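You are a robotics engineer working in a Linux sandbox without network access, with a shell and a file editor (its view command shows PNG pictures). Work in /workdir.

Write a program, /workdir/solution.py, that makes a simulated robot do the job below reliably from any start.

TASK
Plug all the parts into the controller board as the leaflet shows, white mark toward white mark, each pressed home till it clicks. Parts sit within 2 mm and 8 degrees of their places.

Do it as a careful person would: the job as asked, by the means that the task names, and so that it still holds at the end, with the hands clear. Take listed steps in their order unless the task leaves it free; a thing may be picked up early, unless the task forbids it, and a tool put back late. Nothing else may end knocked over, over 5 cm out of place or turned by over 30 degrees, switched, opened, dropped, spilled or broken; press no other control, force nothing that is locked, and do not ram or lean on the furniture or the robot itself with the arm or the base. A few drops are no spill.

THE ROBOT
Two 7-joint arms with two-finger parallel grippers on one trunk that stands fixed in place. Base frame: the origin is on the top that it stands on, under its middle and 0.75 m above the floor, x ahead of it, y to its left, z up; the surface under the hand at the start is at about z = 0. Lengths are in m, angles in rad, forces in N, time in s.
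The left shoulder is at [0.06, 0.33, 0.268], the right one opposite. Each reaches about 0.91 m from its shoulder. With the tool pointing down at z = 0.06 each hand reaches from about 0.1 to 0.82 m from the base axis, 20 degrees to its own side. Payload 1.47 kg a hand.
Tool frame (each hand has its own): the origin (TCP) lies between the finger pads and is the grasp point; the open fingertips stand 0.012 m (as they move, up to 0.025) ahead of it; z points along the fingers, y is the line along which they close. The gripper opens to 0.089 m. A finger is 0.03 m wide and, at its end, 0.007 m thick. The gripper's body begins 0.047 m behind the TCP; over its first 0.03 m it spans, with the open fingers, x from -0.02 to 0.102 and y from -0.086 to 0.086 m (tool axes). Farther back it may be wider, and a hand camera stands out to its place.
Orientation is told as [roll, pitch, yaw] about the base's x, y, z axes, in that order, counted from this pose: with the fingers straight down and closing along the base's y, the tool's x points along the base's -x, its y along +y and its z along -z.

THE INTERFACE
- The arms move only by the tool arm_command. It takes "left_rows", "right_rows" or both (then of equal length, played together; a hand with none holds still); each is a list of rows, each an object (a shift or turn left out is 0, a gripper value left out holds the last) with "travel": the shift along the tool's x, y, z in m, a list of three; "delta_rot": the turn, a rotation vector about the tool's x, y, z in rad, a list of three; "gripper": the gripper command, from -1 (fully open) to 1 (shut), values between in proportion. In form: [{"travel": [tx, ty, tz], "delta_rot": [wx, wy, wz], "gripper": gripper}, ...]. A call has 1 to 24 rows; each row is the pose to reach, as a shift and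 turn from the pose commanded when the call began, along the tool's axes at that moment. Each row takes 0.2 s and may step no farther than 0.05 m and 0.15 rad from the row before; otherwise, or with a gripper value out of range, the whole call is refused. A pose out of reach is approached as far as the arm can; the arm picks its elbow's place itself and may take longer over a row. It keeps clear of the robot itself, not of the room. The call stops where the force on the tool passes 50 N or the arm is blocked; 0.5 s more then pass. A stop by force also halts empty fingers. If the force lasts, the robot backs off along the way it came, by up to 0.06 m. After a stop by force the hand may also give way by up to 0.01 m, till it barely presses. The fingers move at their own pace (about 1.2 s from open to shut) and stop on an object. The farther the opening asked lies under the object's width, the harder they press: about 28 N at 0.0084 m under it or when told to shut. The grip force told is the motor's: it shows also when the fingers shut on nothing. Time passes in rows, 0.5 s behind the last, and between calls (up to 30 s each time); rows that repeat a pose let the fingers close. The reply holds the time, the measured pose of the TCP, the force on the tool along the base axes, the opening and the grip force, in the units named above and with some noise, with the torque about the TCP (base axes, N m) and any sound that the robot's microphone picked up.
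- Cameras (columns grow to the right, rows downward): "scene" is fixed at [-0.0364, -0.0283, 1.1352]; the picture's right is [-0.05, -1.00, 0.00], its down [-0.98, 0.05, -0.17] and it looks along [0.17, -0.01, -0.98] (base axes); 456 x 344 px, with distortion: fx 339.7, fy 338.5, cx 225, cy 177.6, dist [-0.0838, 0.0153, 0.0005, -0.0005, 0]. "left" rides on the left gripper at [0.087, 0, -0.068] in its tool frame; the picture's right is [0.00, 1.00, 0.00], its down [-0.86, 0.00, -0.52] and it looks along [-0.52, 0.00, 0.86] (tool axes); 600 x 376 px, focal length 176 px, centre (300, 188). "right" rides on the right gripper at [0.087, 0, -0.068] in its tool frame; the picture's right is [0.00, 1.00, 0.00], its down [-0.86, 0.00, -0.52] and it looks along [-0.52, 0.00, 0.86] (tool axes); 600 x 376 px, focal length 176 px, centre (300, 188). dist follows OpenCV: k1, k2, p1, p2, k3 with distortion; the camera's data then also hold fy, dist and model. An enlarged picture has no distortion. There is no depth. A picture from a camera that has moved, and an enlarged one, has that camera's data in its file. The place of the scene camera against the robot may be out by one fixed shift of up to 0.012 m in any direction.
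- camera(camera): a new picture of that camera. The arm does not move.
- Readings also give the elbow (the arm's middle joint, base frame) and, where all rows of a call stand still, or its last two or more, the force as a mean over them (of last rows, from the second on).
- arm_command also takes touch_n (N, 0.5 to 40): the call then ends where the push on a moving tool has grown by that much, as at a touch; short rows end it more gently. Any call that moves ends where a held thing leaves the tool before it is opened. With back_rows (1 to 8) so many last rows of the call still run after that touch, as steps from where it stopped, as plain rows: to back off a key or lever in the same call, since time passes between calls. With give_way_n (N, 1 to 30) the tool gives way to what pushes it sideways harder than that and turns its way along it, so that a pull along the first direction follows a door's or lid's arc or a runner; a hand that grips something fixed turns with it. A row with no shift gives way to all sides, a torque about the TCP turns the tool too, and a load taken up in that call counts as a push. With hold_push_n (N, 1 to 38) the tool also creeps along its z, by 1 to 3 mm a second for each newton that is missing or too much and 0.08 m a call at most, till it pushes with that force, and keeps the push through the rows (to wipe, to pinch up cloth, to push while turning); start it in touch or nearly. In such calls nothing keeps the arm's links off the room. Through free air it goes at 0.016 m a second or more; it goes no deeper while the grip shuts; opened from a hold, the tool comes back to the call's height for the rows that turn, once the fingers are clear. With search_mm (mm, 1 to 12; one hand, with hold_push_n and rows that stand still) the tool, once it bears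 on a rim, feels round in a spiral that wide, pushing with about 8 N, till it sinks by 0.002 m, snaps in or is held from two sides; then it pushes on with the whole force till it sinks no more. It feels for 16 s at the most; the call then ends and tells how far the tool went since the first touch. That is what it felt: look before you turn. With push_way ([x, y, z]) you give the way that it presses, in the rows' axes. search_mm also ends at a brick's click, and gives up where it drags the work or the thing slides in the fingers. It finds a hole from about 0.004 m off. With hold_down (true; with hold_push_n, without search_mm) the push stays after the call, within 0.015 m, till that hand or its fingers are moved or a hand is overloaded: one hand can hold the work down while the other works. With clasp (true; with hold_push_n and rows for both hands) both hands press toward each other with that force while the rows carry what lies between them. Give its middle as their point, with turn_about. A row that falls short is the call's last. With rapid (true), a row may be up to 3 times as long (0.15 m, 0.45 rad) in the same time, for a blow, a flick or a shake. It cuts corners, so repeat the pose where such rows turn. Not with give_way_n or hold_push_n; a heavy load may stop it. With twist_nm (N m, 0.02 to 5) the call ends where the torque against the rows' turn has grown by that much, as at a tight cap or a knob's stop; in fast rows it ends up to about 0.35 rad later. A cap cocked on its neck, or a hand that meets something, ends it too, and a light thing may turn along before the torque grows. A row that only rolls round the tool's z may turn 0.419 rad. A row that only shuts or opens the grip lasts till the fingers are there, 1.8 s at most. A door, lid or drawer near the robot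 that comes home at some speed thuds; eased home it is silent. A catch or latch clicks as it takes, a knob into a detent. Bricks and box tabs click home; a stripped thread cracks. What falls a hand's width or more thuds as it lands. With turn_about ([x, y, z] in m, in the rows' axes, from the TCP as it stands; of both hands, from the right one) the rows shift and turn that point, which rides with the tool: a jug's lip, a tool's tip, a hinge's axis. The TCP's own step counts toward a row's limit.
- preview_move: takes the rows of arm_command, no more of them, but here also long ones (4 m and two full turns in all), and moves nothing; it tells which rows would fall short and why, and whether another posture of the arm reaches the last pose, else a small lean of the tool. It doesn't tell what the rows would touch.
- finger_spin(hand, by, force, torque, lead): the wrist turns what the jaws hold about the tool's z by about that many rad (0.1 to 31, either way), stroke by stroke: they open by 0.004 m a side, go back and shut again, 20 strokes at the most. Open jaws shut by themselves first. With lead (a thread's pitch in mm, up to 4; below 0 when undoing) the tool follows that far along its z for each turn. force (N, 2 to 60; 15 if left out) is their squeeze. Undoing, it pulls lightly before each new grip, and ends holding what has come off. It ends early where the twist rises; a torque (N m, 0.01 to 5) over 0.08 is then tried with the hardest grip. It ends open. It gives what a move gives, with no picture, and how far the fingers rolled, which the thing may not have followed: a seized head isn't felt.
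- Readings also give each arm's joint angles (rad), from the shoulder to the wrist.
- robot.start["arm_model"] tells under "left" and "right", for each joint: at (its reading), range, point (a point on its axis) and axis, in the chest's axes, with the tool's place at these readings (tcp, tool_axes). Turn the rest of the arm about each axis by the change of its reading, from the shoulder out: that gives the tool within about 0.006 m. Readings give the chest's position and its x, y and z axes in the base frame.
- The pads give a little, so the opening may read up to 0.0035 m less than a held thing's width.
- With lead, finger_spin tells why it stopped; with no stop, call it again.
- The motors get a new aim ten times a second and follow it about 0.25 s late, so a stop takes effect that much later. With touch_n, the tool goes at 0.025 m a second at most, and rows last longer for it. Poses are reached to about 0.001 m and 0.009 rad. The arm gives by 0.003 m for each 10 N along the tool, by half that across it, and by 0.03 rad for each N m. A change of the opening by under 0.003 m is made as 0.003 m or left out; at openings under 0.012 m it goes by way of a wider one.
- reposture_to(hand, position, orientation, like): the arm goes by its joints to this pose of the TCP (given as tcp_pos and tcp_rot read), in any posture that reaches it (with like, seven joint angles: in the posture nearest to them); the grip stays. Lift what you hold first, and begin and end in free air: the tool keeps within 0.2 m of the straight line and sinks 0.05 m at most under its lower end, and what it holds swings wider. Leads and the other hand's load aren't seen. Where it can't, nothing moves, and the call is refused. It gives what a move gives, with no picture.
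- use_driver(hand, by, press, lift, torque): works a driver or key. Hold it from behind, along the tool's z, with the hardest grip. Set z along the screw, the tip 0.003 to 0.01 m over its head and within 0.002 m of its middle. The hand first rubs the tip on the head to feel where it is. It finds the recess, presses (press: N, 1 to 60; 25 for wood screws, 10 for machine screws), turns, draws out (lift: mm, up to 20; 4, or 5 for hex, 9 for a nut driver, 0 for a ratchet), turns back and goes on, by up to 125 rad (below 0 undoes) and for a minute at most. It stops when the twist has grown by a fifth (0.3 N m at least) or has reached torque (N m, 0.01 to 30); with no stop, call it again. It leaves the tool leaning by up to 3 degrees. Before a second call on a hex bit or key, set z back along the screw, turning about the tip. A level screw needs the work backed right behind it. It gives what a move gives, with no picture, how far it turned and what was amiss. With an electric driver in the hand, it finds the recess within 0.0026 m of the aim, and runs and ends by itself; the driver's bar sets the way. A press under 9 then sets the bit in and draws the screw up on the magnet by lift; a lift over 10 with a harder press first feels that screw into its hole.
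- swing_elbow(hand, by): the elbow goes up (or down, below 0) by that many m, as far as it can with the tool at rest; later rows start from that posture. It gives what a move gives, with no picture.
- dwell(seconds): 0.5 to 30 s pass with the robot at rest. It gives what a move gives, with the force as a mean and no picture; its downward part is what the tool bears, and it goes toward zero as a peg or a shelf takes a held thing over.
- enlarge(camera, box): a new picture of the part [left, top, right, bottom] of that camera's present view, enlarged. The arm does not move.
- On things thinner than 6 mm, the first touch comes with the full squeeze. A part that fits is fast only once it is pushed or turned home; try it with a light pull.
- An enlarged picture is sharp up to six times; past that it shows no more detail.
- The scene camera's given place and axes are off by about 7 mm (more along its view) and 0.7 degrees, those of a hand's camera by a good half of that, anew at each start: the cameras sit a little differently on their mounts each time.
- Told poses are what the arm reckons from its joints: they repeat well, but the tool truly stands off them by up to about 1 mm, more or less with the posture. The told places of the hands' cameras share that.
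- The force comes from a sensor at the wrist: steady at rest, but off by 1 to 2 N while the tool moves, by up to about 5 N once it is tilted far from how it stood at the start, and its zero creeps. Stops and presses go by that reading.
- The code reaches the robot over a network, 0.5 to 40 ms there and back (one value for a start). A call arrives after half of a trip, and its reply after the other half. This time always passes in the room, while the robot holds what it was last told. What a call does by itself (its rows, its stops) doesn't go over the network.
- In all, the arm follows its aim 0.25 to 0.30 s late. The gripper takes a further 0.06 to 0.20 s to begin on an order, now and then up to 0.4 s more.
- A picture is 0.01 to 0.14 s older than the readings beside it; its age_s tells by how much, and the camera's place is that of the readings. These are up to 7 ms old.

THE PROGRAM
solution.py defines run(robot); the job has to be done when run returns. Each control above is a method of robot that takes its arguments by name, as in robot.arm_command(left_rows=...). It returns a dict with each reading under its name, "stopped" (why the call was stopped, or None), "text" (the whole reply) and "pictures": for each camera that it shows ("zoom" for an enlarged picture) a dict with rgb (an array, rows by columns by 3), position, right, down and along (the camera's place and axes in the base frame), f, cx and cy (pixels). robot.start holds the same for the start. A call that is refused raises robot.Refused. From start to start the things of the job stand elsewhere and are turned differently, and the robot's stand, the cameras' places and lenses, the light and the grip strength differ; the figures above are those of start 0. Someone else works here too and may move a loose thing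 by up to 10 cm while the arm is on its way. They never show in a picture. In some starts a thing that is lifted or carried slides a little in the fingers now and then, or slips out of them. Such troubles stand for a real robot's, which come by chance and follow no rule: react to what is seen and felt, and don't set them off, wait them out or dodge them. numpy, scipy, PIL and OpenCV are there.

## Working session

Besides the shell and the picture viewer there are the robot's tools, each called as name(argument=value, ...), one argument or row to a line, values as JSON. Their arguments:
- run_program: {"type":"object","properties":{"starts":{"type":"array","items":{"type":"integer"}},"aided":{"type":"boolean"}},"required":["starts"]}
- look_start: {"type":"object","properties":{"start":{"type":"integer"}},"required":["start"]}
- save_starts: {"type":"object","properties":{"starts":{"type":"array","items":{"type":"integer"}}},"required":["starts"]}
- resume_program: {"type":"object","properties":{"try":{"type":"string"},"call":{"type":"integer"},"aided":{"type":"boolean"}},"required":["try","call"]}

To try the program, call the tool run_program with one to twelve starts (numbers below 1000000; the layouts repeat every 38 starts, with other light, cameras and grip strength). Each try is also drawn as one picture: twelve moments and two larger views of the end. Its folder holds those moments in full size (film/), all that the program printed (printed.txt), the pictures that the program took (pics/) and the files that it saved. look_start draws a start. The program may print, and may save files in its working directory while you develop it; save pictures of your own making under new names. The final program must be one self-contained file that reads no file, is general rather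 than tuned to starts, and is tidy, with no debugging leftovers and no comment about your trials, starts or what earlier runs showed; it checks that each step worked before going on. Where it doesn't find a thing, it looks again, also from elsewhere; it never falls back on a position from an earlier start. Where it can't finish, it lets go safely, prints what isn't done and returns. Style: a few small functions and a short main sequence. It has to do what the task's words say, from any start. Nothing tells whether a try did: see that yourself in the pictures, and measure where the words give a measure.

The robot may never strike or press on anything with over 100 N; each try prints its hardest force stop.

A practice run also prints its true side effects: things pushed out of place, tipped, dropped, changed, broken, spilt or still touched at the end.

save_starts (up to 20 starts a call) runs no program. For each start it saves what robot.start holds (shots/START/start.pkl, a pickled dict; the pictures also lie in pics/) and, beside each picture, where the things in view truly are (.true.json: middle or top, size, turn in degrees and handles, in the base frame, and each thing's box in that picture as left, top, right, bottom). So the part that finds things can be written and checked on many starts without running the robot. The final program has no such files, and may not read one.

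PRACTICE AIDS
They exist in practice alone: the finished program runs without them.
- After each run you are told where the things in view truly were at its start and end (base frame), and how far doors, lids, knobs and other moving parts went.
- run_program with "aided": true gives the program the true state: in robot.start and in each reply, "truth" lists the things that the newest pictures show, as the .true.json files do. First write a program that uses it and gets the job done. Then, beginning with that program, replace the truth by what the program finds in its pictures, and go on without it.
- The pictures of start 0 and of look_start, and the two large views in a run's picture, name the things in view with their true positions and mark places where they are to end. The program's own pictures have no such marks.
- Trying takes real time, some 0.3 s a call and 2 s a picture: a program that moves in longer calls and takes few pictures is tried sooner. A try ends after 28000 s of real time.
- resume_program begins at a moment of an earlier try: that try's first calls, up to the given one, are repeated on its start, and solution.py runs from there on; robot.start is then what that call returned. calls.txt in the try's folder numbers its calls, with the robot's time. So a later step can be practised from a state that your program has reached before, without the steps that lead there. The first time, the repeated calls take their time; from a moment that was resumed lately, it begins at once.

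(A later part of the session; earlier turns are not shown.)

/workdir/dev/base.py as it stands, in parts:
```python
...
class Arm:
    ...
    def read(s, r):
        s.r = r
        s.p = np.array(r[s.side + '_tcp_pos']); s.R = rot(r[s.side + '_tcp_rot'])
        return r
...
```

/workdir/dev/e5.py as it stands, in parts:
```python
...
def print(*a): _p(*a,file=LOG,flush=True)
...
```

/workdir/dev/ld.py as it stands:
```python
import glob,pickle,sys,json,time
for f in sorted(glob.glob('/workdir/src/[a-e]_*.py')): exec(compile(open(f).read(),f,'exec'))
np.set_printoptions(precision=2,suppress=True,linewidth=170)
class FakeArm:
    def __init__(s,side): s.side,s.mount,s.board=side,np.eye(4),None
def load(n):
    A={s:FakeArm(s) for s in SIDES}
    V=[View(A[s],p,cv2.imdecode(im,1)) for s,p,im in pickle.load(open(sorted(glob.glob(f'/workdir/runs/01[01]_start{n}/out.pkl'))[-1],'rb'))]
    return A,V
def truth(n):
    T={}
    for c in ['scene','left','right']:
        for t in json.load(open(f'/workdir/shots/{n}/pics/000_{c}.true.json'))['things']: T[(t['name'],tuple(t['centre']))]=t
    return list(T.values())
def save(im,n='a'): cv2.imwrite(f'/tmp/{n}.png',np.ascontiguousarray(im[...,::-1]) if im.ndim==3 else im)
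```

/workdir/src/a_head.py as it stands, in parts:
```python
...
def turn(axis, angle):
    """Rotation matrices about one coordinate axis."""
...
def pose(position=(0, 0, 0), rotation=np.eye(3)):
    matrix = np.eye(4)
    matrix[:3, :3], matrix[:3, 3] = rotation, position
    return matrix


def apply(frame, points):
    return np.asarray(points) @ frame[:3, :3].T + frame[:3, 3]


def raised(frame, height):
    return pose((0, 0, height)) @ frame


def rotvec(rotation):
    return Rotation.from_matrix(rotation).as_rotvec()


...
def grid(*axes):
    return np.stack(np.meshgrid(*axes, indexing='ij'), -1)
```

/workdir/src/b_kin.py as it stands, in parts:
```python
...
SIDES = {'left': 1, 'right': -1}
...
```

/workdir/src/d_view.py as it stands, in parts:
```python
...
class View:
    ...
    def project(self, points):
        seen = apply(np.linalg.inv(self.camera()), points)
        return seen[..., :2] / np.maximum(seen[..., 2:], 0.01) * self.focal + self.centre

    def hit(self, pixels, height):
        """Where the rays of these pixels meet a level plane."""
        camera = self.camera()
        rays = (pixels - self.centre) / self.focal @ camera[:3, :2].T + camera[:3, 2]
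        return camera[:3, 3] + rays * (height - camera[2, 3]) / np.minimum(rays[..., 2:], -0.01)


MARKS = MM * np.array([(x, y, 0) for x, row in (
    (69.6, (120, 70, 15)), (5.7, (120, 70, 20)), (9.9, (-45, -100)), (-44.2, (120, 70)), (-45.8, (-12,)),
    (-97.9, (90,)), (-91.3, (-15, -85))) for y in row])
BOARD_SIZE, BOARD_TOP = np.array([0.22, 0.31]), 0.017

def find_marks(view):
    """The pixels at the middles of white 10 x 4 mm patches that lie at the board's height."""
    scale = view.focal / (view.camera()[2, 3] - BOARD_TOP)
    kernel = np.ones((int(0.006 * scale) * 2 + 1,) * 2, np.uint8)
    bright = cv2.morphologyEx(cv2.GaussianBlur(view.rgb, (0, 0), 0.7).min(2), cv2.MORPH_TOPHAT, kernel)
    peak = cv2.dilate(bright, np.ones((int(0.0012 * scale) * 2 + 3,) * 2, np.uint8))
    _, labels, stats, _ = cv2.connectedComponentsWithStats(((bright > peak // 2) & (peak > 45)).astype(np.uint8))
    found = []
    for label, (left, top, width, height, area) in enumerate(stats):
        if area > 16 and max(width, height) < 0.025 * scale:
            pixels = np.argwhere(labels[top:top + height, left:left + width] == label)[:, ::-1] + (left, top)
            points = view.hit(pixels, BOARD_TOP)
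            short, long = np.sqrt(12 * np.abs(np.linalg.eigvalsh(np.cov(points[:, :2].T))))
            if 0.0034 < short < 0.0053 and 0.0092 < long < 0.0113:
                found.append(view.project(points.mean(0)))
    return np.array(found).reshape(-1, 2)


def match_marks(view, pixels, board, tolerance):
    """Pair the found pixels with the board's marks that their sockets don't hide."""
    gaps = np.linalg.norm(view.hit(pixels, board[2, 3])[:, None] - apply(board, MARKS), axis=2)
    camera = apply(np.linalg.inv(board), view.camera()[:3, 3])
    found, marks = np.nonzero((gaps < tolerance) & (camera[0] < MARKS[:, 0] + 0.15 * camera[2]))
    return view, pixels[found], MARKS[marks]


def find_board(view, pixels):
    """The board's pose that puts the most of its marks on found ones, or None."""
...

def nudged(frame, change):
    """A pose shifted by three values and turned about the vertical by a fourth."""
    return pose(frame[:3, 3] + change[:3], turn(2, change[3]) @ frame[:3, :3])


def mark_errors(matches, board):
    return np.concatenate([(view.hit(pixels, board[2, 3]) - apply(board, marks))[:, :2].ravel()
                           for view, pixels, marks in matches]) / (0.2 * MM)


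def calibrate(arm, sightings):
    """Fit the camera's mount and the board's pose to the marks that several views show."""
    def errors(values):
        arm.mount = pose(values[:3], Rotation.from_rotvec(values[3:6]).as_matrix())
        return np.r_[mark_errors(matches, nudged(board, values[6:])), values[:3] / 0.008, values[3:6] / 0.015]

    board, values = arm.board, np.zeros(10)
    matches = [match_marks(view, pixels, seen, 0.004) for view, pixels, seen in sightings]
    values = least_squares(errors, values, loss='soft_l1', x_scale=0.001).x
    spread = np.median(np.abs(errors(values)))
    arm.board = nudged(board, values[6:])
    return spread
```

run_program(
  starts=[1,7,10,19,28,30],
)

```text
start 1: the program ran to its end; ended at 56 s after 106 calls; force stops 0; side effects: none; picture: runs/011_start1/film.png
truly, at the start (base frame, m): plug-in relay middle [0.371, 0.224, 0.016], turned -173.0 degrees; plug-in relay middle [0.303, 0.207, 0.016], turned 87.0 degrees; plug-in relay middle [0.432, -0.291, 0.016], turned 66.0 degrees; smoothing capacitor middle [0.397, -0.178, 0.016], turned -163.0 degrees; two-way terminal plug middle [0.381, 0.317, 0.013], turned -54.0 degrees; three-way terminal plug middle [0.282, 0.306, 0.013], turned 95.0 degrees; four-way terminal plug middle [0.436, -0.418, 0.008], turned 174.0 degrees; yellow plug-in fuse middle [0.443, -0.163, 0.01], turned 164.0 degrees; red plug-in fuse middle [0.172, -0.313, 0.005], turned 92.0 degrees; motor driver module middle [0.211, 0.38, 0.013], turned 136.0 degrees; motor driver module middle [0.171, 0.34, 0.008], turned -109.0 degrees; processor module middle [0.096, -0.143, 0.008], turned -176.0 degrees; plug-in buzzer middle [0.404, -0.356, 0.015], turned 94.0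 degrees; display module middle [0.24, 0.214, 0.014], turned -11.0 degrees; orange pointer knob middle [0.133, -0.252, 0.009], turned -82.0 degrees; orange pointer knob middle [0.379, 0.409, 0.014], turned -106.0 degrees
truly, at the end (base frame, m): plug-in relay middle [0.371, 0.224, 0.016], turned -173.0 degrees; plug-in relay middle [0.303, 0.207, 0.016], turned 87.0 degrees; plug-in relay middle [0.432, -0.291, 0.016], turned 66.0 degrees; smoothing capacitor middle [0.397, -0.178, 0.016], turned -163.0 degrees; smoothing capacitor middle [0.142, -0.45, 0.011], turned -128.0 degrees; two-way terminal plug middle [0.381, 0.317, 0.013], turned -54.0 degrees; three-way terminal plug middle [0.282, 0.306, 0.013], turned 95.0 degrees; four-way terminal plug middle [0.436, -0.418, 0.008], turned 174.0 degrees; yellow plug-in fuse middle [0.443, -0.163, 0.01], turned 164.0 degrees; red plug-in fuse middle [0.172, -0.313, 0.005], turned 92.0 degrees; motor driver module middle [0.211, 0.38, 0.013], turned 136.0 degrees; motor driver module middle [0.171, 0.34, 0.008], turned -109.0 degrees; processor module middle [0.096, -0.143, 0.008], turned -176.0 degrees; plug-in buzzer middle [0.404, -0.356, 0.015], turned 94.0 degrees; display module middle [0.24, 0.214, 0.014], turned -11.0 degrees; orange pointer knob middle [0.133, -0.252, 0.009], turned -82.0 degrees

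start 7: the program ran to its end; ended at 60 s after 106 calls; force stops 0; side effects: none; picture: runs/011_start7/film.png
truly, at the start (base frame, m): plug-in relay middle [0.415, 0.035, 0.022], turned -90.0 degrees; plug-in relay middle [0.508, -0.114, 0.011], turned -18.0 degrees; plug-in relay middle [0.497, -0.54, 0.011], turned -45.0 degrees; smoothing capacitor middle [0.382, -0.396, 0.016], turned 18.0 degrees; smoothing capacitor middle [0.19, -0.653, 0.011], turned -22.0 degrees; two-way terminal plug middle [0.4, 0.258, 0.008], turned -111.0 degrees; three-way terminal plug middle [0.333, 0.276, 0.008], turned 143.0 degrees; four-way terminal plug middle [0.4, -0.518, 0.013], turned 42.0 degrees; yellow plug-in fuse middle [0.461, -0.338, 0.021], turned 91.0 degrees; red plug-in fuse middle [0.166, -0.484, 0.005], turned 56.0 degrees; motor driver module middle [0.286, 0.18, 0.013], turned 7.0 degrees; motor driver module middle [0.269, 0.217, 0.013], turned 91.0 degrees; processor module middle [0.156, -0.206, 0.008], turned 142.0 degrees; plug-in buzzer middle [0.304, -0.459, 0.015], turned 46.0 degrees; display module middle [0.159, -0.112, 0.01], turned 39.0 degrees; orange pointer knob middle [0.077, -0.544, 0.009], turned 71.0 degrees
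truly, at the end (base frame, m): plug-in relay middle [0.415, 0.035, 0.022], turned -90.0 degrees; plug-in relay middle [0.508, -0.114, 0.011], turned -18.0 degrees; plug-in relay middle [0.497, -0.54, 0.011], turned -45.0 degrees; smoothing capacitor middle [0.382, -0.396, 0.016], turned 18.0 degrees; smoothing capacitor middle [0.19, -0.653, 0.011], turned -22.0 degrees; two-way terminal plug middle [0.4, 0.258, 0.008], turned -111.0 degrees; three-way terminal plug middle [0.333, 0.276, 0.008], turned 143.0 degrees; four-way terminal plug middle [0.4, -0.518, 0.013], turned 42.0 degrees; yellow plug-in fuse middle [0.461, -0.338, 0.021], turned 91.0 degrees; red plug-in fuse middle [0.166, -0.484, 0.005], turned 56.0 degrees; motor driver module middle [0.286, 0.18, 0.013], turned 7.0 degrees; motor driver module middle [0.269, 0.217, 0.013], turned 91.0 degrees; processor module middle [0.156, -0.206, 0.008], turned 142.0 degrees; plug-in buzzer middle [0.304, -0.459, 0.015], turned 46.0 degrees; display module middle [0.159, -0.112, 0.01], turned 39.0 degrees; orange pointer knob middle [0.077, -0.544, 0.009], turned 71.0 degrees

start 10: the program ran to its end; ended at 67 s after 106 calls; force stops 0; side effects: none; picture: runs/011_start10/film.png
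truly, at the start (base frame, m): plug-in relay middle [0.445, 0.404, 0.016], turned -77.0 degrees; plug-in relay middle [0.278, 0.43, 0.016], turned -4.0 degrees; plug-in relay middle [0.502, -0.232, 0.011], turned 50.0 degrees; smoothing capacitor middle [0.39, -0.007, 0.016], turned 44.0 degrees; smoothing capacitor middle [0.33, -0.118, 0.016], turned 113.0 degrees; two-way terminal plug middle [0.383, 0.472, 0.013], turned -37.0 degrees; three-way terminal plug middle [0.242, 0.582, 0.013], turned -61.0 degrees; four-way terminal plug middle [0.489, -0.102, 0.008], turned 10.0 degrees; yellow plug-in fuse middle [0.298, -0.007, 0.01], turned -156.0 degrees; red plug-in fuse middle [0.137, -0.182, 0.005], turned 46.0 degrees; motor driver module middle [0.328, 0.624, 0.013], turned 35.0 degrees; motor driver module middle [0.172, 0.494, 0.008], turned 121.0 degrees; processor module middle [0.15, 0.052, 0.008], turned -138.0 degrees; plug-in buzzer middle [0.435, -0.06, 0.015], turned -106.0 degrees; orange pointer knob middle [0.132, -0.096, 0.009], turned 153.0 degrees; orange pointer knob middle [0.382, 0.571, 0.014], turned -115.0 degrees
truly, at the end (base frame, m): plug-in relay middle [0.445, 0.404, 0.016], turned -77.0 degrees; plug-in relay middle [0.278, 0.43, 0.016], turned -4.0 degrees; plug-in relay middle [0.502, -0.232, 0.011], turned 50.0 degrees; smoothing capacitor middle [0.39, -0.007, 0.016], turned 44.0 degrees; smoothing capacitor middle [0.33, -0.118, 0.016], turned 113.0 degrees; two-way terminal plug middle [0.383, 0.472, 0.013], turned -37.0 degrees; three-way terminal plug middle [0.242, 0.582, 0.013], turned -61.0 degrees; four-way terminal plug middle [0.489, -0.102, 0.008], turned 10.0 degrees; yellow plug-in fuse middle [0.298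, -0.007, 0.01], turned -156.0 degrees; red plug-in fuse middle [0.137, -0.182, 0.005], turned 46.0 degrees; motor driver module middle [0.328, 0.624, 0.013], turned 35.0 degrees; motor driver module middle [0.172, 0.494, 0.008], turned 121.0 degrees; processor module middle [0.15, 0.052, 0.008], turned -138.0 degrees; plug-in buzzer middle [0.435, -0.06, 0.015], turned -106.0 degrees; display module middle [0.162, 0.167, 0.01], turned -50.0 degrees; orange pointer knob middle [0.132, -0.096, 0.009], turned 153.0 degrees

start 19: the program ran to its end; ended at 58 s after 106 calls; force stops 0; side effects: none; picture: runs/011_start19/film.png
truly, at the start (base frame, m): plug-in relay middle [0.361, 0.144, 0.016], turned 81.0 degrees; plug-in relay middle [0.44, 0.032, 0.011], turned -5.0 degrees; plug-in relay middle [0.368, -0.328, 0.016], turned -165.0 degrees; smoothing capacitor middle [0.25, -0.28, 0.016], turned -109.0 degrees; smoothing capacitor middle [0.247, -0.465, 0.016], turned -156.0 degrees; two-way terminal plug middle [0.434, 0.163, 0.008], turned 13.0 degrees; three-way terminal plug middle [0.122, 0.225, 0.008], turned 79.0 degrees; four-way terminal plug middle [0.392, -0.395, 0.013], turned -45.0 degrees; yellow plug-in fuse middle [0.437, -0.135, 0.007], turned 95.0 degrees; motor driver module middle [0.19, 0.315, 0.013], turned -155.0 degrees; motor driver module middle [0.17, 0.273, 0.013], turned -66.0 degrees; processor module middle [0.119, -0.11, 0.008], turned 89.0 degrees; plug-in buzzer middle [0.309, -0.464, 0.015], turned -55.0 degrees; display module middle [0.205, 0.118, 0.014], turned -29.0 degrees; orange pointer knob middle [0.361, 0.186, 0.014], turned -53.0 degrees; controller leaflet middle [0.565, -0.26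, 0.133], turned -90.0 degrees
truly, at the end (base frame, m): plug-in relay middle [0.361, 0.144, 0.016], turned 81.0 degrees; plug-in relay middle [0.44, 0.032, 0.011], turned -5.0 degrees; plug-in relay middle [0.368, -0.328, 0.016], turned -165.0 degrees; smoothing capacitor middle [0.25, -0.28, 0.016], turned -109.0 degrees; smoothing capacitor middle [0.247, -0.465, 0.016], turned -156.0 degrees; two-way terminal plug middle [0.434, 0.163, 0.008], turned 13.0 degrees; three-way terminal plug middle [0.122, 0.225, 0.008], turned 79.0 degrees; four-way terminal plug middle [0.392, -0.395, 0.013], turned -45.0 degrees; yellow plug-in fuse middle [0.437, -0.135, 0.007], turned 95.0 degrees; red plug-in fuse middle [0.165, -0.464, 0.01], turned 85.0 degrees; motor driver module middle [0.19, 0.315, 0.013], turned -155.0 degrees; motor driver module middle [0.17, 0.273, 0.013], turned -66.0 degrees; processor module middle [0.119, -0.11, 0.008], turned 89.0 degrees; plug-in buzzer middle [0.309, -0.464, 0.015], turned -55.0 degrees; display module middle [0.205, 0.118, 0.014], turned -29.0 degrees; orange pointer knob middle [0.188, -0.394, 0.014], turned 122.0 degrees

start 28: the program ran to its end; ended at 60 s after 106 calls; force stops 0; side effects: none; picture: runs/011_start28/film.png
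truly, at the start (base frame, m): plug-in relay middle [0.339, 0.034, 0.016], turned 163.0 degrees; plug-in relay middle [0.499, -0.114, 0.011], turned 146.0 degrees; plug-in relay middle [0.446, -0.566, 0.016], turned -106.0 degrees; smoothing capacitor middle [0.415, -0.395, 0.023], turned -90.0 degrees; smoothing capacitor middle [0.328, -0.494, 0.016], turned -18.0 degrees; two-way terminal plug middle [0.373, 0.129, 0.013], turned 110.0 degrees; three-way terminal plug middle [0.327, 0.207, 0.013], turned 9.0 degrees; four-way terminal plug middle [0.371, -0.543, 0.013], turned 75.0 degrees; yellow plug-in fuse middle [0.495, -0.297, 0.005], turned 95.0 degrees; red plug-in fuse middle [0.206, -0.522, 0.011], turned 68.0 degrees; motor driver module middle [0.3, 0.156, 0.013], turned 76.0 degrees; motor driver module middle [0.327, 0.262, 0.008], turned 77.0 degrees; processor module middle [0.232, -0.411, 0.013], turned -83.0 degrees; plug-in buzzer middle [0.374, -0.453, 0.015], turned -126.0 degrees; display module middle [0.103, -0.063, 0.009], turned -74.0 degrees; orange pointer knob middle [0.432, 0.15, 0.014], turned -125.0 degrees
truly, at the end (base frame, m): plug-in relay middle [0.339, 0.034, 0.016], turned 163.0 degrees; plug-in relay middle [0.499, -0.114, 0.011], turned 146.0 degrees; plug-in relay middle [0.446, -0.566, 0.016], turned -106.0 degrees; smoothing capacitor middle [0.415, -0.395, 0.023], turned -90.0 degrees; smoothing capacitor middle [0.328, -0.494, 0.016], turned -18.0 degrees; two-way terminal plug middle [0.373, 0.129, 0.013], turned 110.0 degrees; three-way terminal plug middle [0.327, 0.207, 0.013], turned 9.0 degrees; four-way terminal plug middle [0.371, -0.543, 0.013], turned 75.0 degrees; yellow plug-in fuse middle [0.495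, -0.297, 0.005], turned 95.0 degrees; red plug-in fuse middle [0.206, -0.522, 0.011], turned 68.0 degrees; motor driver module middle [0.3, 0.156, 0.013], turned 76.0 degrees; motor driver module middle [0.327, 0.262, 0.008], turned 77.0 degrees; processor module middle [0.232, -0.411, 0.013], turned -83.0 degrees; plug-in buzzer middle [0.374, -0.453, 0.015], turned -126.0 degrees; display module middle [0.103, -0.063, 0.009], turned -74.0 degrees; orange pointer knob middle [0.118, -0.497, 0.009], turned 156.0 degrees

start 30: the program ran to its end; ended at 57 s after 106 calls; force stops 0; side effects: none; picture: runs/011_start30/film.png
truly, at the start (base frame, m): plug-in relay middle [0.428, 0.013, 0.016], turned 137.0 degrees; plug-in relay middle [0.382, 0.01, 0.016], turned 15.0 degrees; plug-in relay middle [0.287, -0.435, 0.016], turned -74.0 degrees; smoothing capacitor middle [0.404, -0.376, 0.016], turned 91.0 degrees; smoothing capacitor middle [0.303, -0.551, 0.016], turned -79.0 degrees; two-way terminal plug middle [0.448, 0.108, 0.013], turned -9.0 degrees; three-way terminal plug middle [0.209, 0.121, 0.013], turned 98.0 degrees; four-way terminal plug middle [0.379, -0.472, 0.013], turned -43.0 degrees; yellow plug-in fuse middle [0.488, -0.22, 0.009], turned 122.0 degrees; red plug-in fuse middle [0.218, -0.58, 0.01], turned 88.0 degrees; motor driver module middle [0.281, 0.125, 0.013], turned 75.0 degrees; motor driver module middle [0.282, 0.173, 0.013], turned 19.0 degrees; processor module middle [0.165, -0.298, 0.008], turned 75.0 degrees; plug-in buzzer middle [0.379, -0.557, 0.015], turned 166.0 degrees; display module middle [0.115, 0.005, 0.009], turned -104.0 degrees; orange pointer knob middle [0.132, -0.453, 0.009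], turned -162.0 degrees
truly, at the end (base frame, m): plug-in relay middle [0.428, 0.013, 0.016], turned 137.0 degrees; plug-in relay middle [0.382, 0.01, 0.016], turned 15.0 degrees; plug-in relay middle [0.287, -0.435, 0.016], turned -74.0 degrees; smoothing capacitor middle [0.404, -0.376, 0.016], turned 91.0 degrees; smoothing capacitor middle [0.303, -0.551, 0.016], turned -79.0 degrees; two-way terminal plug middle [0.448, 0.108, 0.013], turned -9.0 degrees; three-way terminal plug middle [0.209, 0.121, 0.013], turned 98.0 degrees; four-way terminal plug middle [0.379, -0.472, 0.013], turned -43.0 degrees; yellow plug-in fuse middle [0.488, -0.22, 0.009], turned 122.0 degrees; red plug-in fuse middle [0.218, -0.58, 0.01], turned 88.0 degrees; motor driver module middle [0.281, 0.125, 0.013], turned 75.0 degrees; motor driver module middle [0.282, 0.173, 0.013], turned 19.0 degrees; processor module middle [0.165, -0.298, 0.008], turned 75.0 degrees; plug-in buzzer middle [0.379, -0.557, 0.015], turned 166.0 degrees; display module middle [0.115, 0.005, 0.009], turned -104.0 degrees; orange pointer knob middle [0.132, -0.453, 0.009], turned -162.0 degrees
```

```bash
cd /workdir; ls runs | tail -7; grep -c fail runs/011_start*/log.txt; sed -n 1,18p runs/011_start7/log.txt | tr '\n' ' '; python3 -c "
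exec(open('dev/ld.py').read())
o=[]
for n in (1,7,10,19,28,30):
  A,V=load(n); o.append(cv2.resize(V[5].rgb,None,fx=.35,fy=.35,interpolation=cv2.INTER_AREA))
  for k,s in enumerate(SIDES):
    S=[]
    for v in V[5*k:5*k+5]:
      t=time.time();m=find_marks(v);t1=time.time(); b=find_board(v,m)
      if b is not None: S.append((v,m,b))
    A[s].board=S[0][2]; sp=calibrate(A[s],S)
    print(n,s,[len(match_marks(*x,0.004)[1]) for x in [(v,m,A[s].board) for v,m,b in S]],round(sp*.2,2),A[s].mount[:3,3]*1000,rotvec(A[s].mount[:3,:3])*1000,A[s].board[:3,3]*1000,round(np.degrees(rotvec(A[s].board[:3,:3])[2]),2),round(t1-t,2),round(time.time()-t1,2))
save(np.vstack([np.hstack(o[i:i+2]) for i in (0,2,4)]))"
```

```text
010_start7
011_start1
011_start10
011_start19
011_start28
011_start30
011_start7
runs/011_start1/log.txt:0
runs/011_start10/log.txt:0
runs/011_start19/log.txt:0
runs/011_start28/log.txt:0
runs/011_start30/log.txt:0
runs/011_start7/log.txt:0
right 5.8 [ 0.27 -0.88 -1.05  1.83 -0.76  1.78 -2.6 ] None left 9.4 [-0.82 -0.03  1.3   1.66  0.19  1.79 -2.65] None [1.12 1.12 1.12] [1.07 1.07 1.07] [1.05 1.06 1.06] [0.99 0.99 0.99] [0.93 0.92 0.92] [1.07 1.06 1.06] [0.92 0.92 0.92] [0.96 0.96 0.97] [1.21 1.22 1.24] [1.21 1.22 1.23] [0.92 0.92 0.92] [0.91 0.91 0.91] 23 [[ 0.99998038 -0.0062645   0.          0.33191167]  [ 0.0062645   0.99998038  0.         -0.18047917]  [ 0.          0.          1.          0.017     ]  [ 0.          0.          0.          1.        ]] 1 left [11, 11, 12, 13, 11] 0.09 [-0.95  1.91 -6.1 ] [-1.21  1.15 11.87] [331.25   8.79  19.09] 0.03 0.09 0.03
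1 right [8, 13, 12, 10] 0.07 [ 0.85 -5.37  5.04] [ 3.26 -4.73  2.96] [331.02   9.47  16.02] -0.04 0.09 0.02
7 left [11, 11, 13, 13, 10] 0.09 [-3.91  1.12 -1.78] [ 0.14 -5.63  3.78] [ 331.17 -188.64   18.45] 0.09 0.09 0.03
7 right [8, 13, 12, 10] 0.1 [  4.77  -0.85 -11.95] [ 2.4   5.98 -5.82] [ 330.76 -189.33   19.84] 0.09 0.09 0.03
10 left [9, 11] 0.04 [-0.03  0.18  0.16] [ 0.6  -2.98  3.05] [331.82 207.69  25.62] 0.03 0.08 0.02
10 right [6, 12, 9, 7] 0.06 [-1.77  8.   -2.1 ] [-0.94  1.98 -4.54] [330.84 209.74  15.54] 0.08 0.08 0.02
19 left [8, 11, 12, 13, 8] 0.09 [-0.47  0.71 -1.31] [-0.12 -3.17 -1.63] [280.1  -89.29  18.08] -0.21 0.09 0.02
19 right [6, 8] 0.03 [-0.57  0.48 -0.78] [4.16 1.53 0.96] [281.61 -90.49  30.15] 0.1 0.09 0.02
28 left [11, 11] 0.08 [-3.29  5.57  7.55] [-7.14 -2.11 -2.75] [ 345.15 -198.74    2.31] 0.25 0.08 0.02
28 right [9, 10, 13, 12, 10] 0.07 [0.21 2.95 8.41] [-2.72  7.09  4.35] [ 331.11 -190.18   16.68] 0.0 0.08 0.03
30 left [11, 13, 11] 0.09 [ 3.65  3.93 -0.22] [ 0.36 -3.53 -0.83] [ 331.05 -188.6    25.12] -0.25 0.08 0.02
30 right [9, 11, 13, 11, 11] 0.13 [ 1.88  2.46 -5.23] [ 4.48 -5.59 -2.79] [ 329.8  -189.21   16.99] 0.04 0.08 0.02
```

View /tmp/a.png

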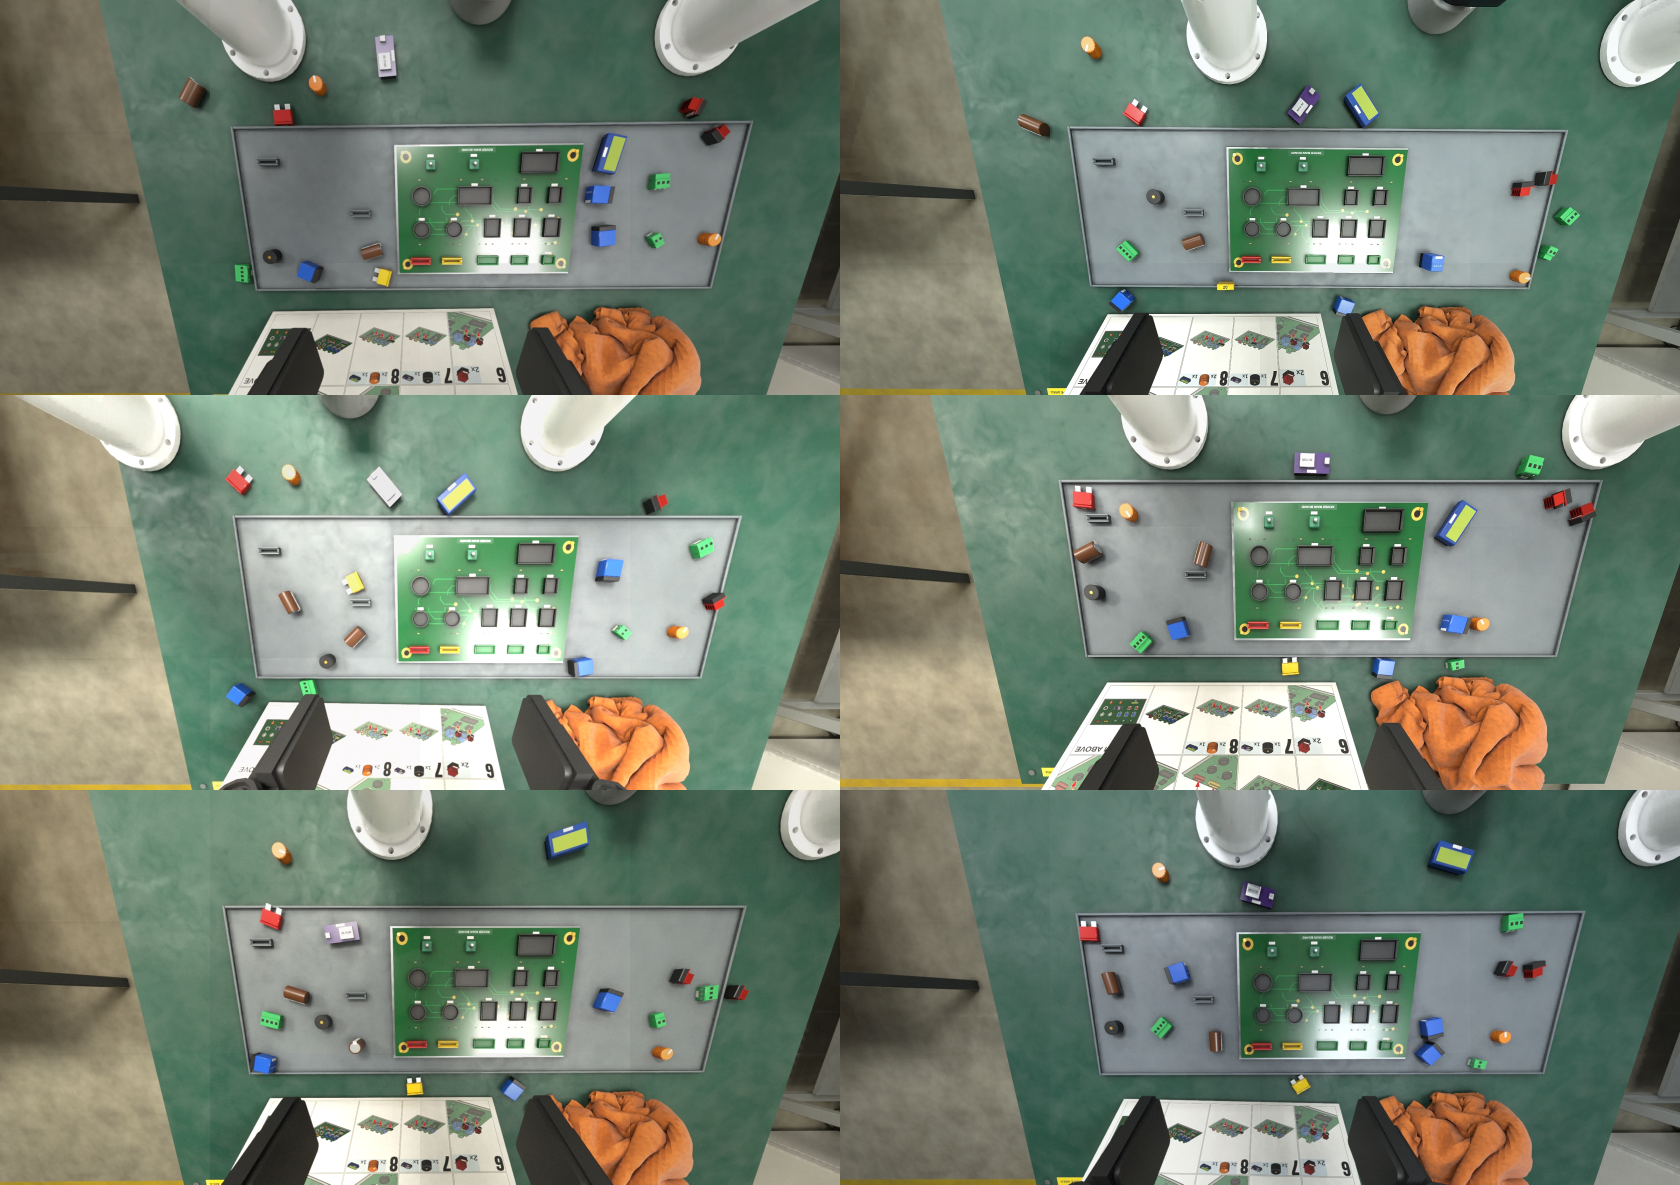

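```bash
cd /workdir && python3 - <<'E'
s=open('src/d_view.py').read()
a=s.index('def find_marks'); b=s.index('def nudged')
s=s[:a]+'''def find_marks(view, slack):
    """The pixels at the middles of white patches that measure 10 x 4 mm, give or take a share."""
    scale = view.focal / (view.camera()[2, 3] - BOARD_TOP)
    kernel = np.ones((int(0.006 * scale) * 2 + 1,) * 2, np.uint8)
    bright = cv2.morphologyEx(cv2.GaussianBlur(view.rgb, (0, 0), 0.7).min(2), cv2.MORPH_TOPHAT, kernel)
    peak = cv2.dilate(bright, np.ones((int(0.0012 * scale) * 2 + 3,) * 2, np.uint8))
    _, labels, stats, _ = cv2.connectedComponentsWithStats(((bright > peak // 2) & (peak > 35)).astype(np.uint8))
    found = []
    for label, (left, top, width, height, area) in enumerate(stats):
        if area > 16 and max(width, height) < 0.025 * scale:
            pixels = np.argwhere(labels[top:top + height, left:left + width] == label)[:, ::-1] + (left, top)
            points = view.hit(pixels, BOARD_TOP)
            short, long = np.sqrt(12 * np.abs(np.linalg.eigvalsh(np.cov(points[:, :2].T))))
            if abs(short / 0.0041 - 1) < 0.1 + slack and abs(long / 0.0101 - 1) < slack:
                found.append(view.project(points.mean(0)))
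    return np.array(found).reshape(-1, 2)


def match_marks(view, pixels, board):
    """Pair the found pixels with those of the board's marks that their sockets don't hide."""
    gaps = np.linalg.norm(view.hit(pixels, board[2, 3])[:, None] - apply(board, MARKS), axis=2)
    camera = apply(np.linalg.inv(board), view.camera()[:3, 3])
    found, marks = np.nonzero((gaps < 0.004) & (camera[0] < MARKS[:, 0] + 0.15 * camera[2]))
    return view, pixels[found], MARKS[marks]


def find_board(view, pixels):
    """The board's pose that puts the most of its marks on found ones, or None."""
    seen, marks = view.hit(pixels, BOARD_TOP)[:, :2] @ [1, 1j], MARKS[:, :2] @ [1, 1j]
    a, b, c, d = np.indices((len(seen),) * 2 + (len(marks),) * 2).reshape(4, -1)
    spin = (seen[a] - seen[b]) / (marks[c] - marks[d] + 1e-9)
    likely = (c < d) & (np.abs(marks[c] - marks[d]) > 0.07) & (np.abs(np.abs(spin) - 1) < 0.12)
    spin, middle = spin[likely], (seen[a] - spin * marks[c])[likely]
    counts = [np.clip(1 - (np.abs(seen[:, None] - m - s * marks).min(0) / 0.003) ** 2, 0, 1).sum()
              for s, m in zip(spin, middle)]
    if max(counts, default=0) < 5.2:
        return None
    spin, middle, camera = spin[np.argmax(counts)], middle[np.argmax(counts)], view.camera()[:3, 3]
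    return pose(camera + ((middle.real, middle.imag, BOARD_TOP) - camera) / abs(spin), turn(2, np.angle(spin)))


'''+s[b:]
a=s.index('def calibrate')
s=s[:a]+'''def calibrate(arm, views):
    """Fit the camera's mount and the board's pose to the marks in several views; tell how many took part."""
    def errors(values):
        arm.mount = pose(values[:3], Rotation.from_rotvec(values[3:6]).as_matrix())
        arm.board = nudged(board, (*values[6:8], 0, values[8]))
        return np.r_[mark_errors(matches, arm.board), values[:3] / 0.008, values[3:6] / 0.015]

    board, values = raised(arm.board, BOARD_TOP - arm.board[2, 3]), np.zeros(9)
    for slack in (0.2, 0.08):
        sightings = [(view, find_marks(view, slack)) for view in views]
        matches = [match_marks(view, pixels, seen) for view, pixels in sightings
                   if (seen := find_board(view, pixels)) is not None]
        if len(matches) < 3:
            break
        values = least_squares(errors, values, loss='soft_l1', x_scale=0.001).x
        errors(values)
    return len(matches)


'''
open('src/d_view.py','w').write(s)
E
cat >> dev/ld.py <<'E'
def cal(n,pr=False):
    A,V=load(n)
    for k,s in enumerate(SIDES):
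        W=V[5*k:5*k+5]; A[s].board=find_board(W[0],find_marks(W[0],.2)); c=calibrate(A[s],W)
        if pr:
            M=[match_marks(v,find_marks(v,.08),A[s].board) for v in W]
            print(n,s,c,[len(m[1]) for m in M],np.array([np.abs(mark_errors([m],A[s].board)).mean()*.2 for m in M if len(m[1])]),A[s].mount[:3,3]*1000,rotvec(A[s].mount[:3,:3])*1000,A[s].board[:2,3]*1000,round(np.degrees(rotvec(A[s].board[:3,:3])[2]),2))
    return A,[V[i] for i in (0,4,5,9)]
def warp(v,P):
    uv=v.project(P).astype('f4'); return cv2.remap(v.rgb,uv[...,0],uv[...,1],cv2.INTER_LINEAR)
E
python3 -c "
exec(open('dev/ld.py').read())
o=[]
for n in (1,7,10,19,28,30):
  A,V=cal(n,1); B=A['right'].board
  P=apply(B,grid(-np.arange(-.15,.15,.0005),-np.arange(.15,.45,.0005),[-.007])[:,:,0]); o.append(np.mean([warp(v,P) for v in V[2:]],0))
  if n in (1,19):
    for sl in (0.3,0.36,0.42,0.48,0.54,0.6,0.7):
      r=[]
      for x0 in np.arange(.18,.205,.001):
        z,y=grid(np.arange(.02,.12,.001),np.arange(-.2,0,.001)).transpose(2,0,1); P=apply(B,np.dstack([x0+sl*z,y,z-.017]))
        a,b=[cv2.GaussianBlur(warp(v,P)[...,1].astype('f4'),(0,0),1) for v in (V[0],V[3])]; a-=cv2.blur(a,(15,15)); b-=cv2.blur(b,(15,15))
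        r.append((round(float(np.corrcoef(a.ravel(),b.ravel())[0,1]),2),round(x0,3)))
      print(sl,max(r),end='; ')
    print()
im=np.vstack([np.hstack(o[:2]),np.hstack(o[3:5])]).astype('u1')
for k in range(0,1200,100): im[k,::4]=255; im[::4,k]=255
save(im)"
```

```text
1 left 5 [11, 11, 12, 13, 11] [0.13 0.22 0.1  0.11 0.07] [-0.92  0.57 -4.21] [-2.99  1.24 11.52] [331.24   8.83] 0.05
1 right 4 [9, 4, 11, 11, 9] [0.15 0.18 0.07 0.1  0.09] [ 0.83 -4.79  4.14] [ 4.07 -4.67  2.98] [331.03   9.48] -0.06
0.3 (0.17, np.float64(0.193)); 0.36 (0.16, np.float64(0.188)); 0.42 (0.19, np.float64(0.184)); 0.48 (0.2, np.float64(0.185)); 0.54 (0.26, np.float64(0.18)); 0.6 (0.07, np.float64(0.18)); 0.7 (0.05, np.float64(0.18)); 
7 left 5 [11, 11, 13, 13, 10] [0.47 0.13 0.1  0.06 0.15] [-3.94  0.32 -0.5 ] [-0.5  -5.33  3.12] [ 331.2  -188.57] 0.13
7 right 5 [8, 11, 12, 11, 10] [0.18 0.17 0.08 0.12 0.14] [ 4.86 -2.86 -9.41] [-0.69  5.91 -5.67] [ 330.76 -189.29] 0.07
10 left 5 [9, 9, 11, 13, 11] [0.06 0.07 0.09 0.08 0.09] [ 1.53 -3.25  8.36] [-0.25 -3.49  2.83] [330.6  208.92] 0.0
10 right 0 [0, 1, 4, 1, 0] [0.05 0.1  0.14] [-1.6   8.79 -3.64] [-0.08  1.51 -4.49] [330.98 209.77] 0.05
19 left 5 [8, 11, 12, 13, 8] [0.26 0.12 0.14 0.08 0.18] [-0.46  0.05 -0.35] [-0.89 -3.06 -1.97] [280.12 -89.26] -0.18
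19 right 5 [6, 10, 13, 12, 8] [0.17 0.1  0.07 0.08 0.08] [-0.47 -3.27 11.45] [4.72 1.23 1.22] [280.34 -90.17] 0.06
0.3 (0.22, np.float64(0.201)); 0.36 (0.3, np.float64(0.197)); 0.42 (0.39, np.float64(0.202)); 0.48 (0.44, np.float64(0.196)); 0.54 (0.63, np.float64(0.188)); 0.6 (0.73, np.float64(0.182)); 0.7 (0.15, np.float64(0.18)); 
28 left 5 [11, 9, 12, 11, 11] [0.26 0.18 0.16 0.07 0.16] [  3.92  -2.32 -10.55] [-4.26  1.33 -0.44] [ 331.77 -189.71] 0.14
28 right 4 [9, 5, 12, 11, 10] [0.08 0.11 0.1  0.09 0.06] [0.29 3.04 8.03] [-2.91  6.94  4.24] [ 331.17 -190.17] -0.01
30 left 5 [11, 12, 12, 13, 11] [0.18 0.14 0.26 0.17 0.22] [3.87 1.6  7.82] [ 2.03 -4.25 -4.47] [ 330.94 -189.26] -0.05
30 right 5 [8, 9, 13, 12, 9] [0.15 0.14 0.23 0.23 0.1 ] [ 1.86  2.48 -5.25] [ 4.5  -5.6  -2.68] [ 329.83 -189.22] 0.05
```

View /tmp/a.png

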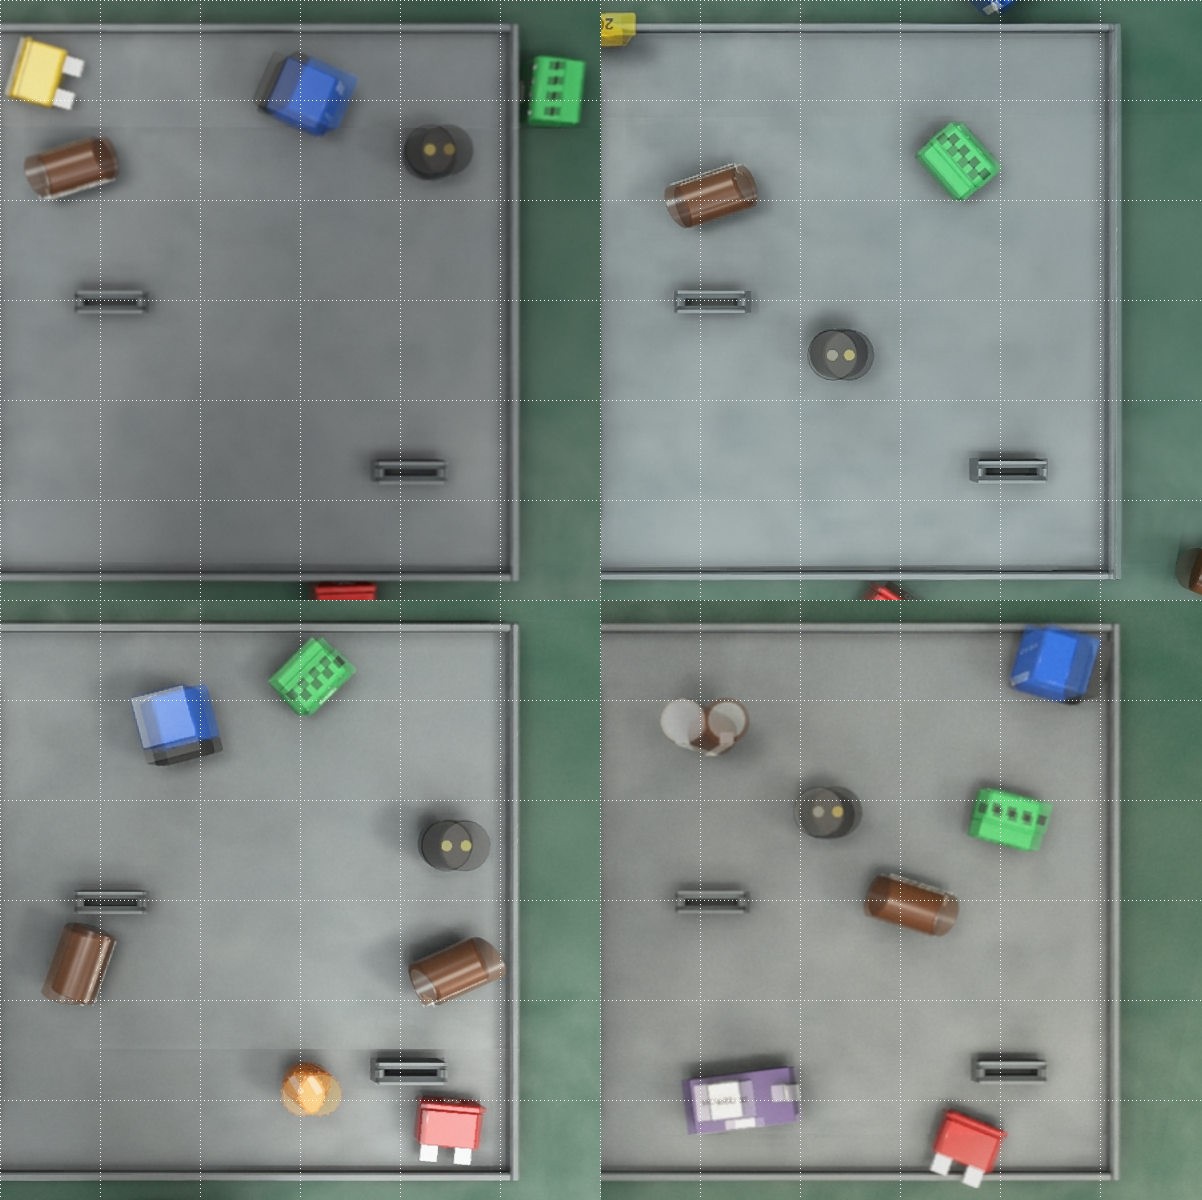

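```bash
cd /workdir && cat > /tmp/t.py <<'E'
exec(open('dev/ld.py').read())
src=open('src/d_view.py').read(); a=src.index('def find_marks'); b=src.index('def match_marks')
exec(src[a:b].replace('def find_marks','def fm').replace('found.append(view.project(points.mean(0)))','found.append((short*1e3,long*1e3))'))
for n in (1,10,30):
    A,V=cal(n); A2,W=load(n)
    for i in (5,6,7):
        W[i].arm=A['right']; s=fm(W[i],.25); print(n,i,len(s),np.percentile(s,[15,50,85],axis=0).T.ravel())
    if n==10: save(W[6].rgb[:500,250:950])
E
python3 /tmp/t.py
```

```text
1 5 45 [ 2.98  4.11  4.79  8.89 10.09 10.88]
1 6 19 [ 3.2   4.24  5.02  9.38 10.28 10.8 ]
1 7 27 [ 3.26  4.43  4.81  9.06 10.44 10.8 ]
10 5 41 [ 3.12  4.8   5.25  8.52 10.09 11.29]
10 6 13 [ 3.69  4.99  5.32  9.16 10.76 11.08]
10 7 28 [ 3.74  4.83  5.29  8.51 10.61 11.05]
30 5 39 [ 3.32  4.16  4.68  8.38 10.16 10.71]
30 6 26 [ 3.47  4.37  4.85  8.91 10.41 10.64]
30 7 19 [ 3.85  4.5   4.62  8.71 10.25 10.58]
```

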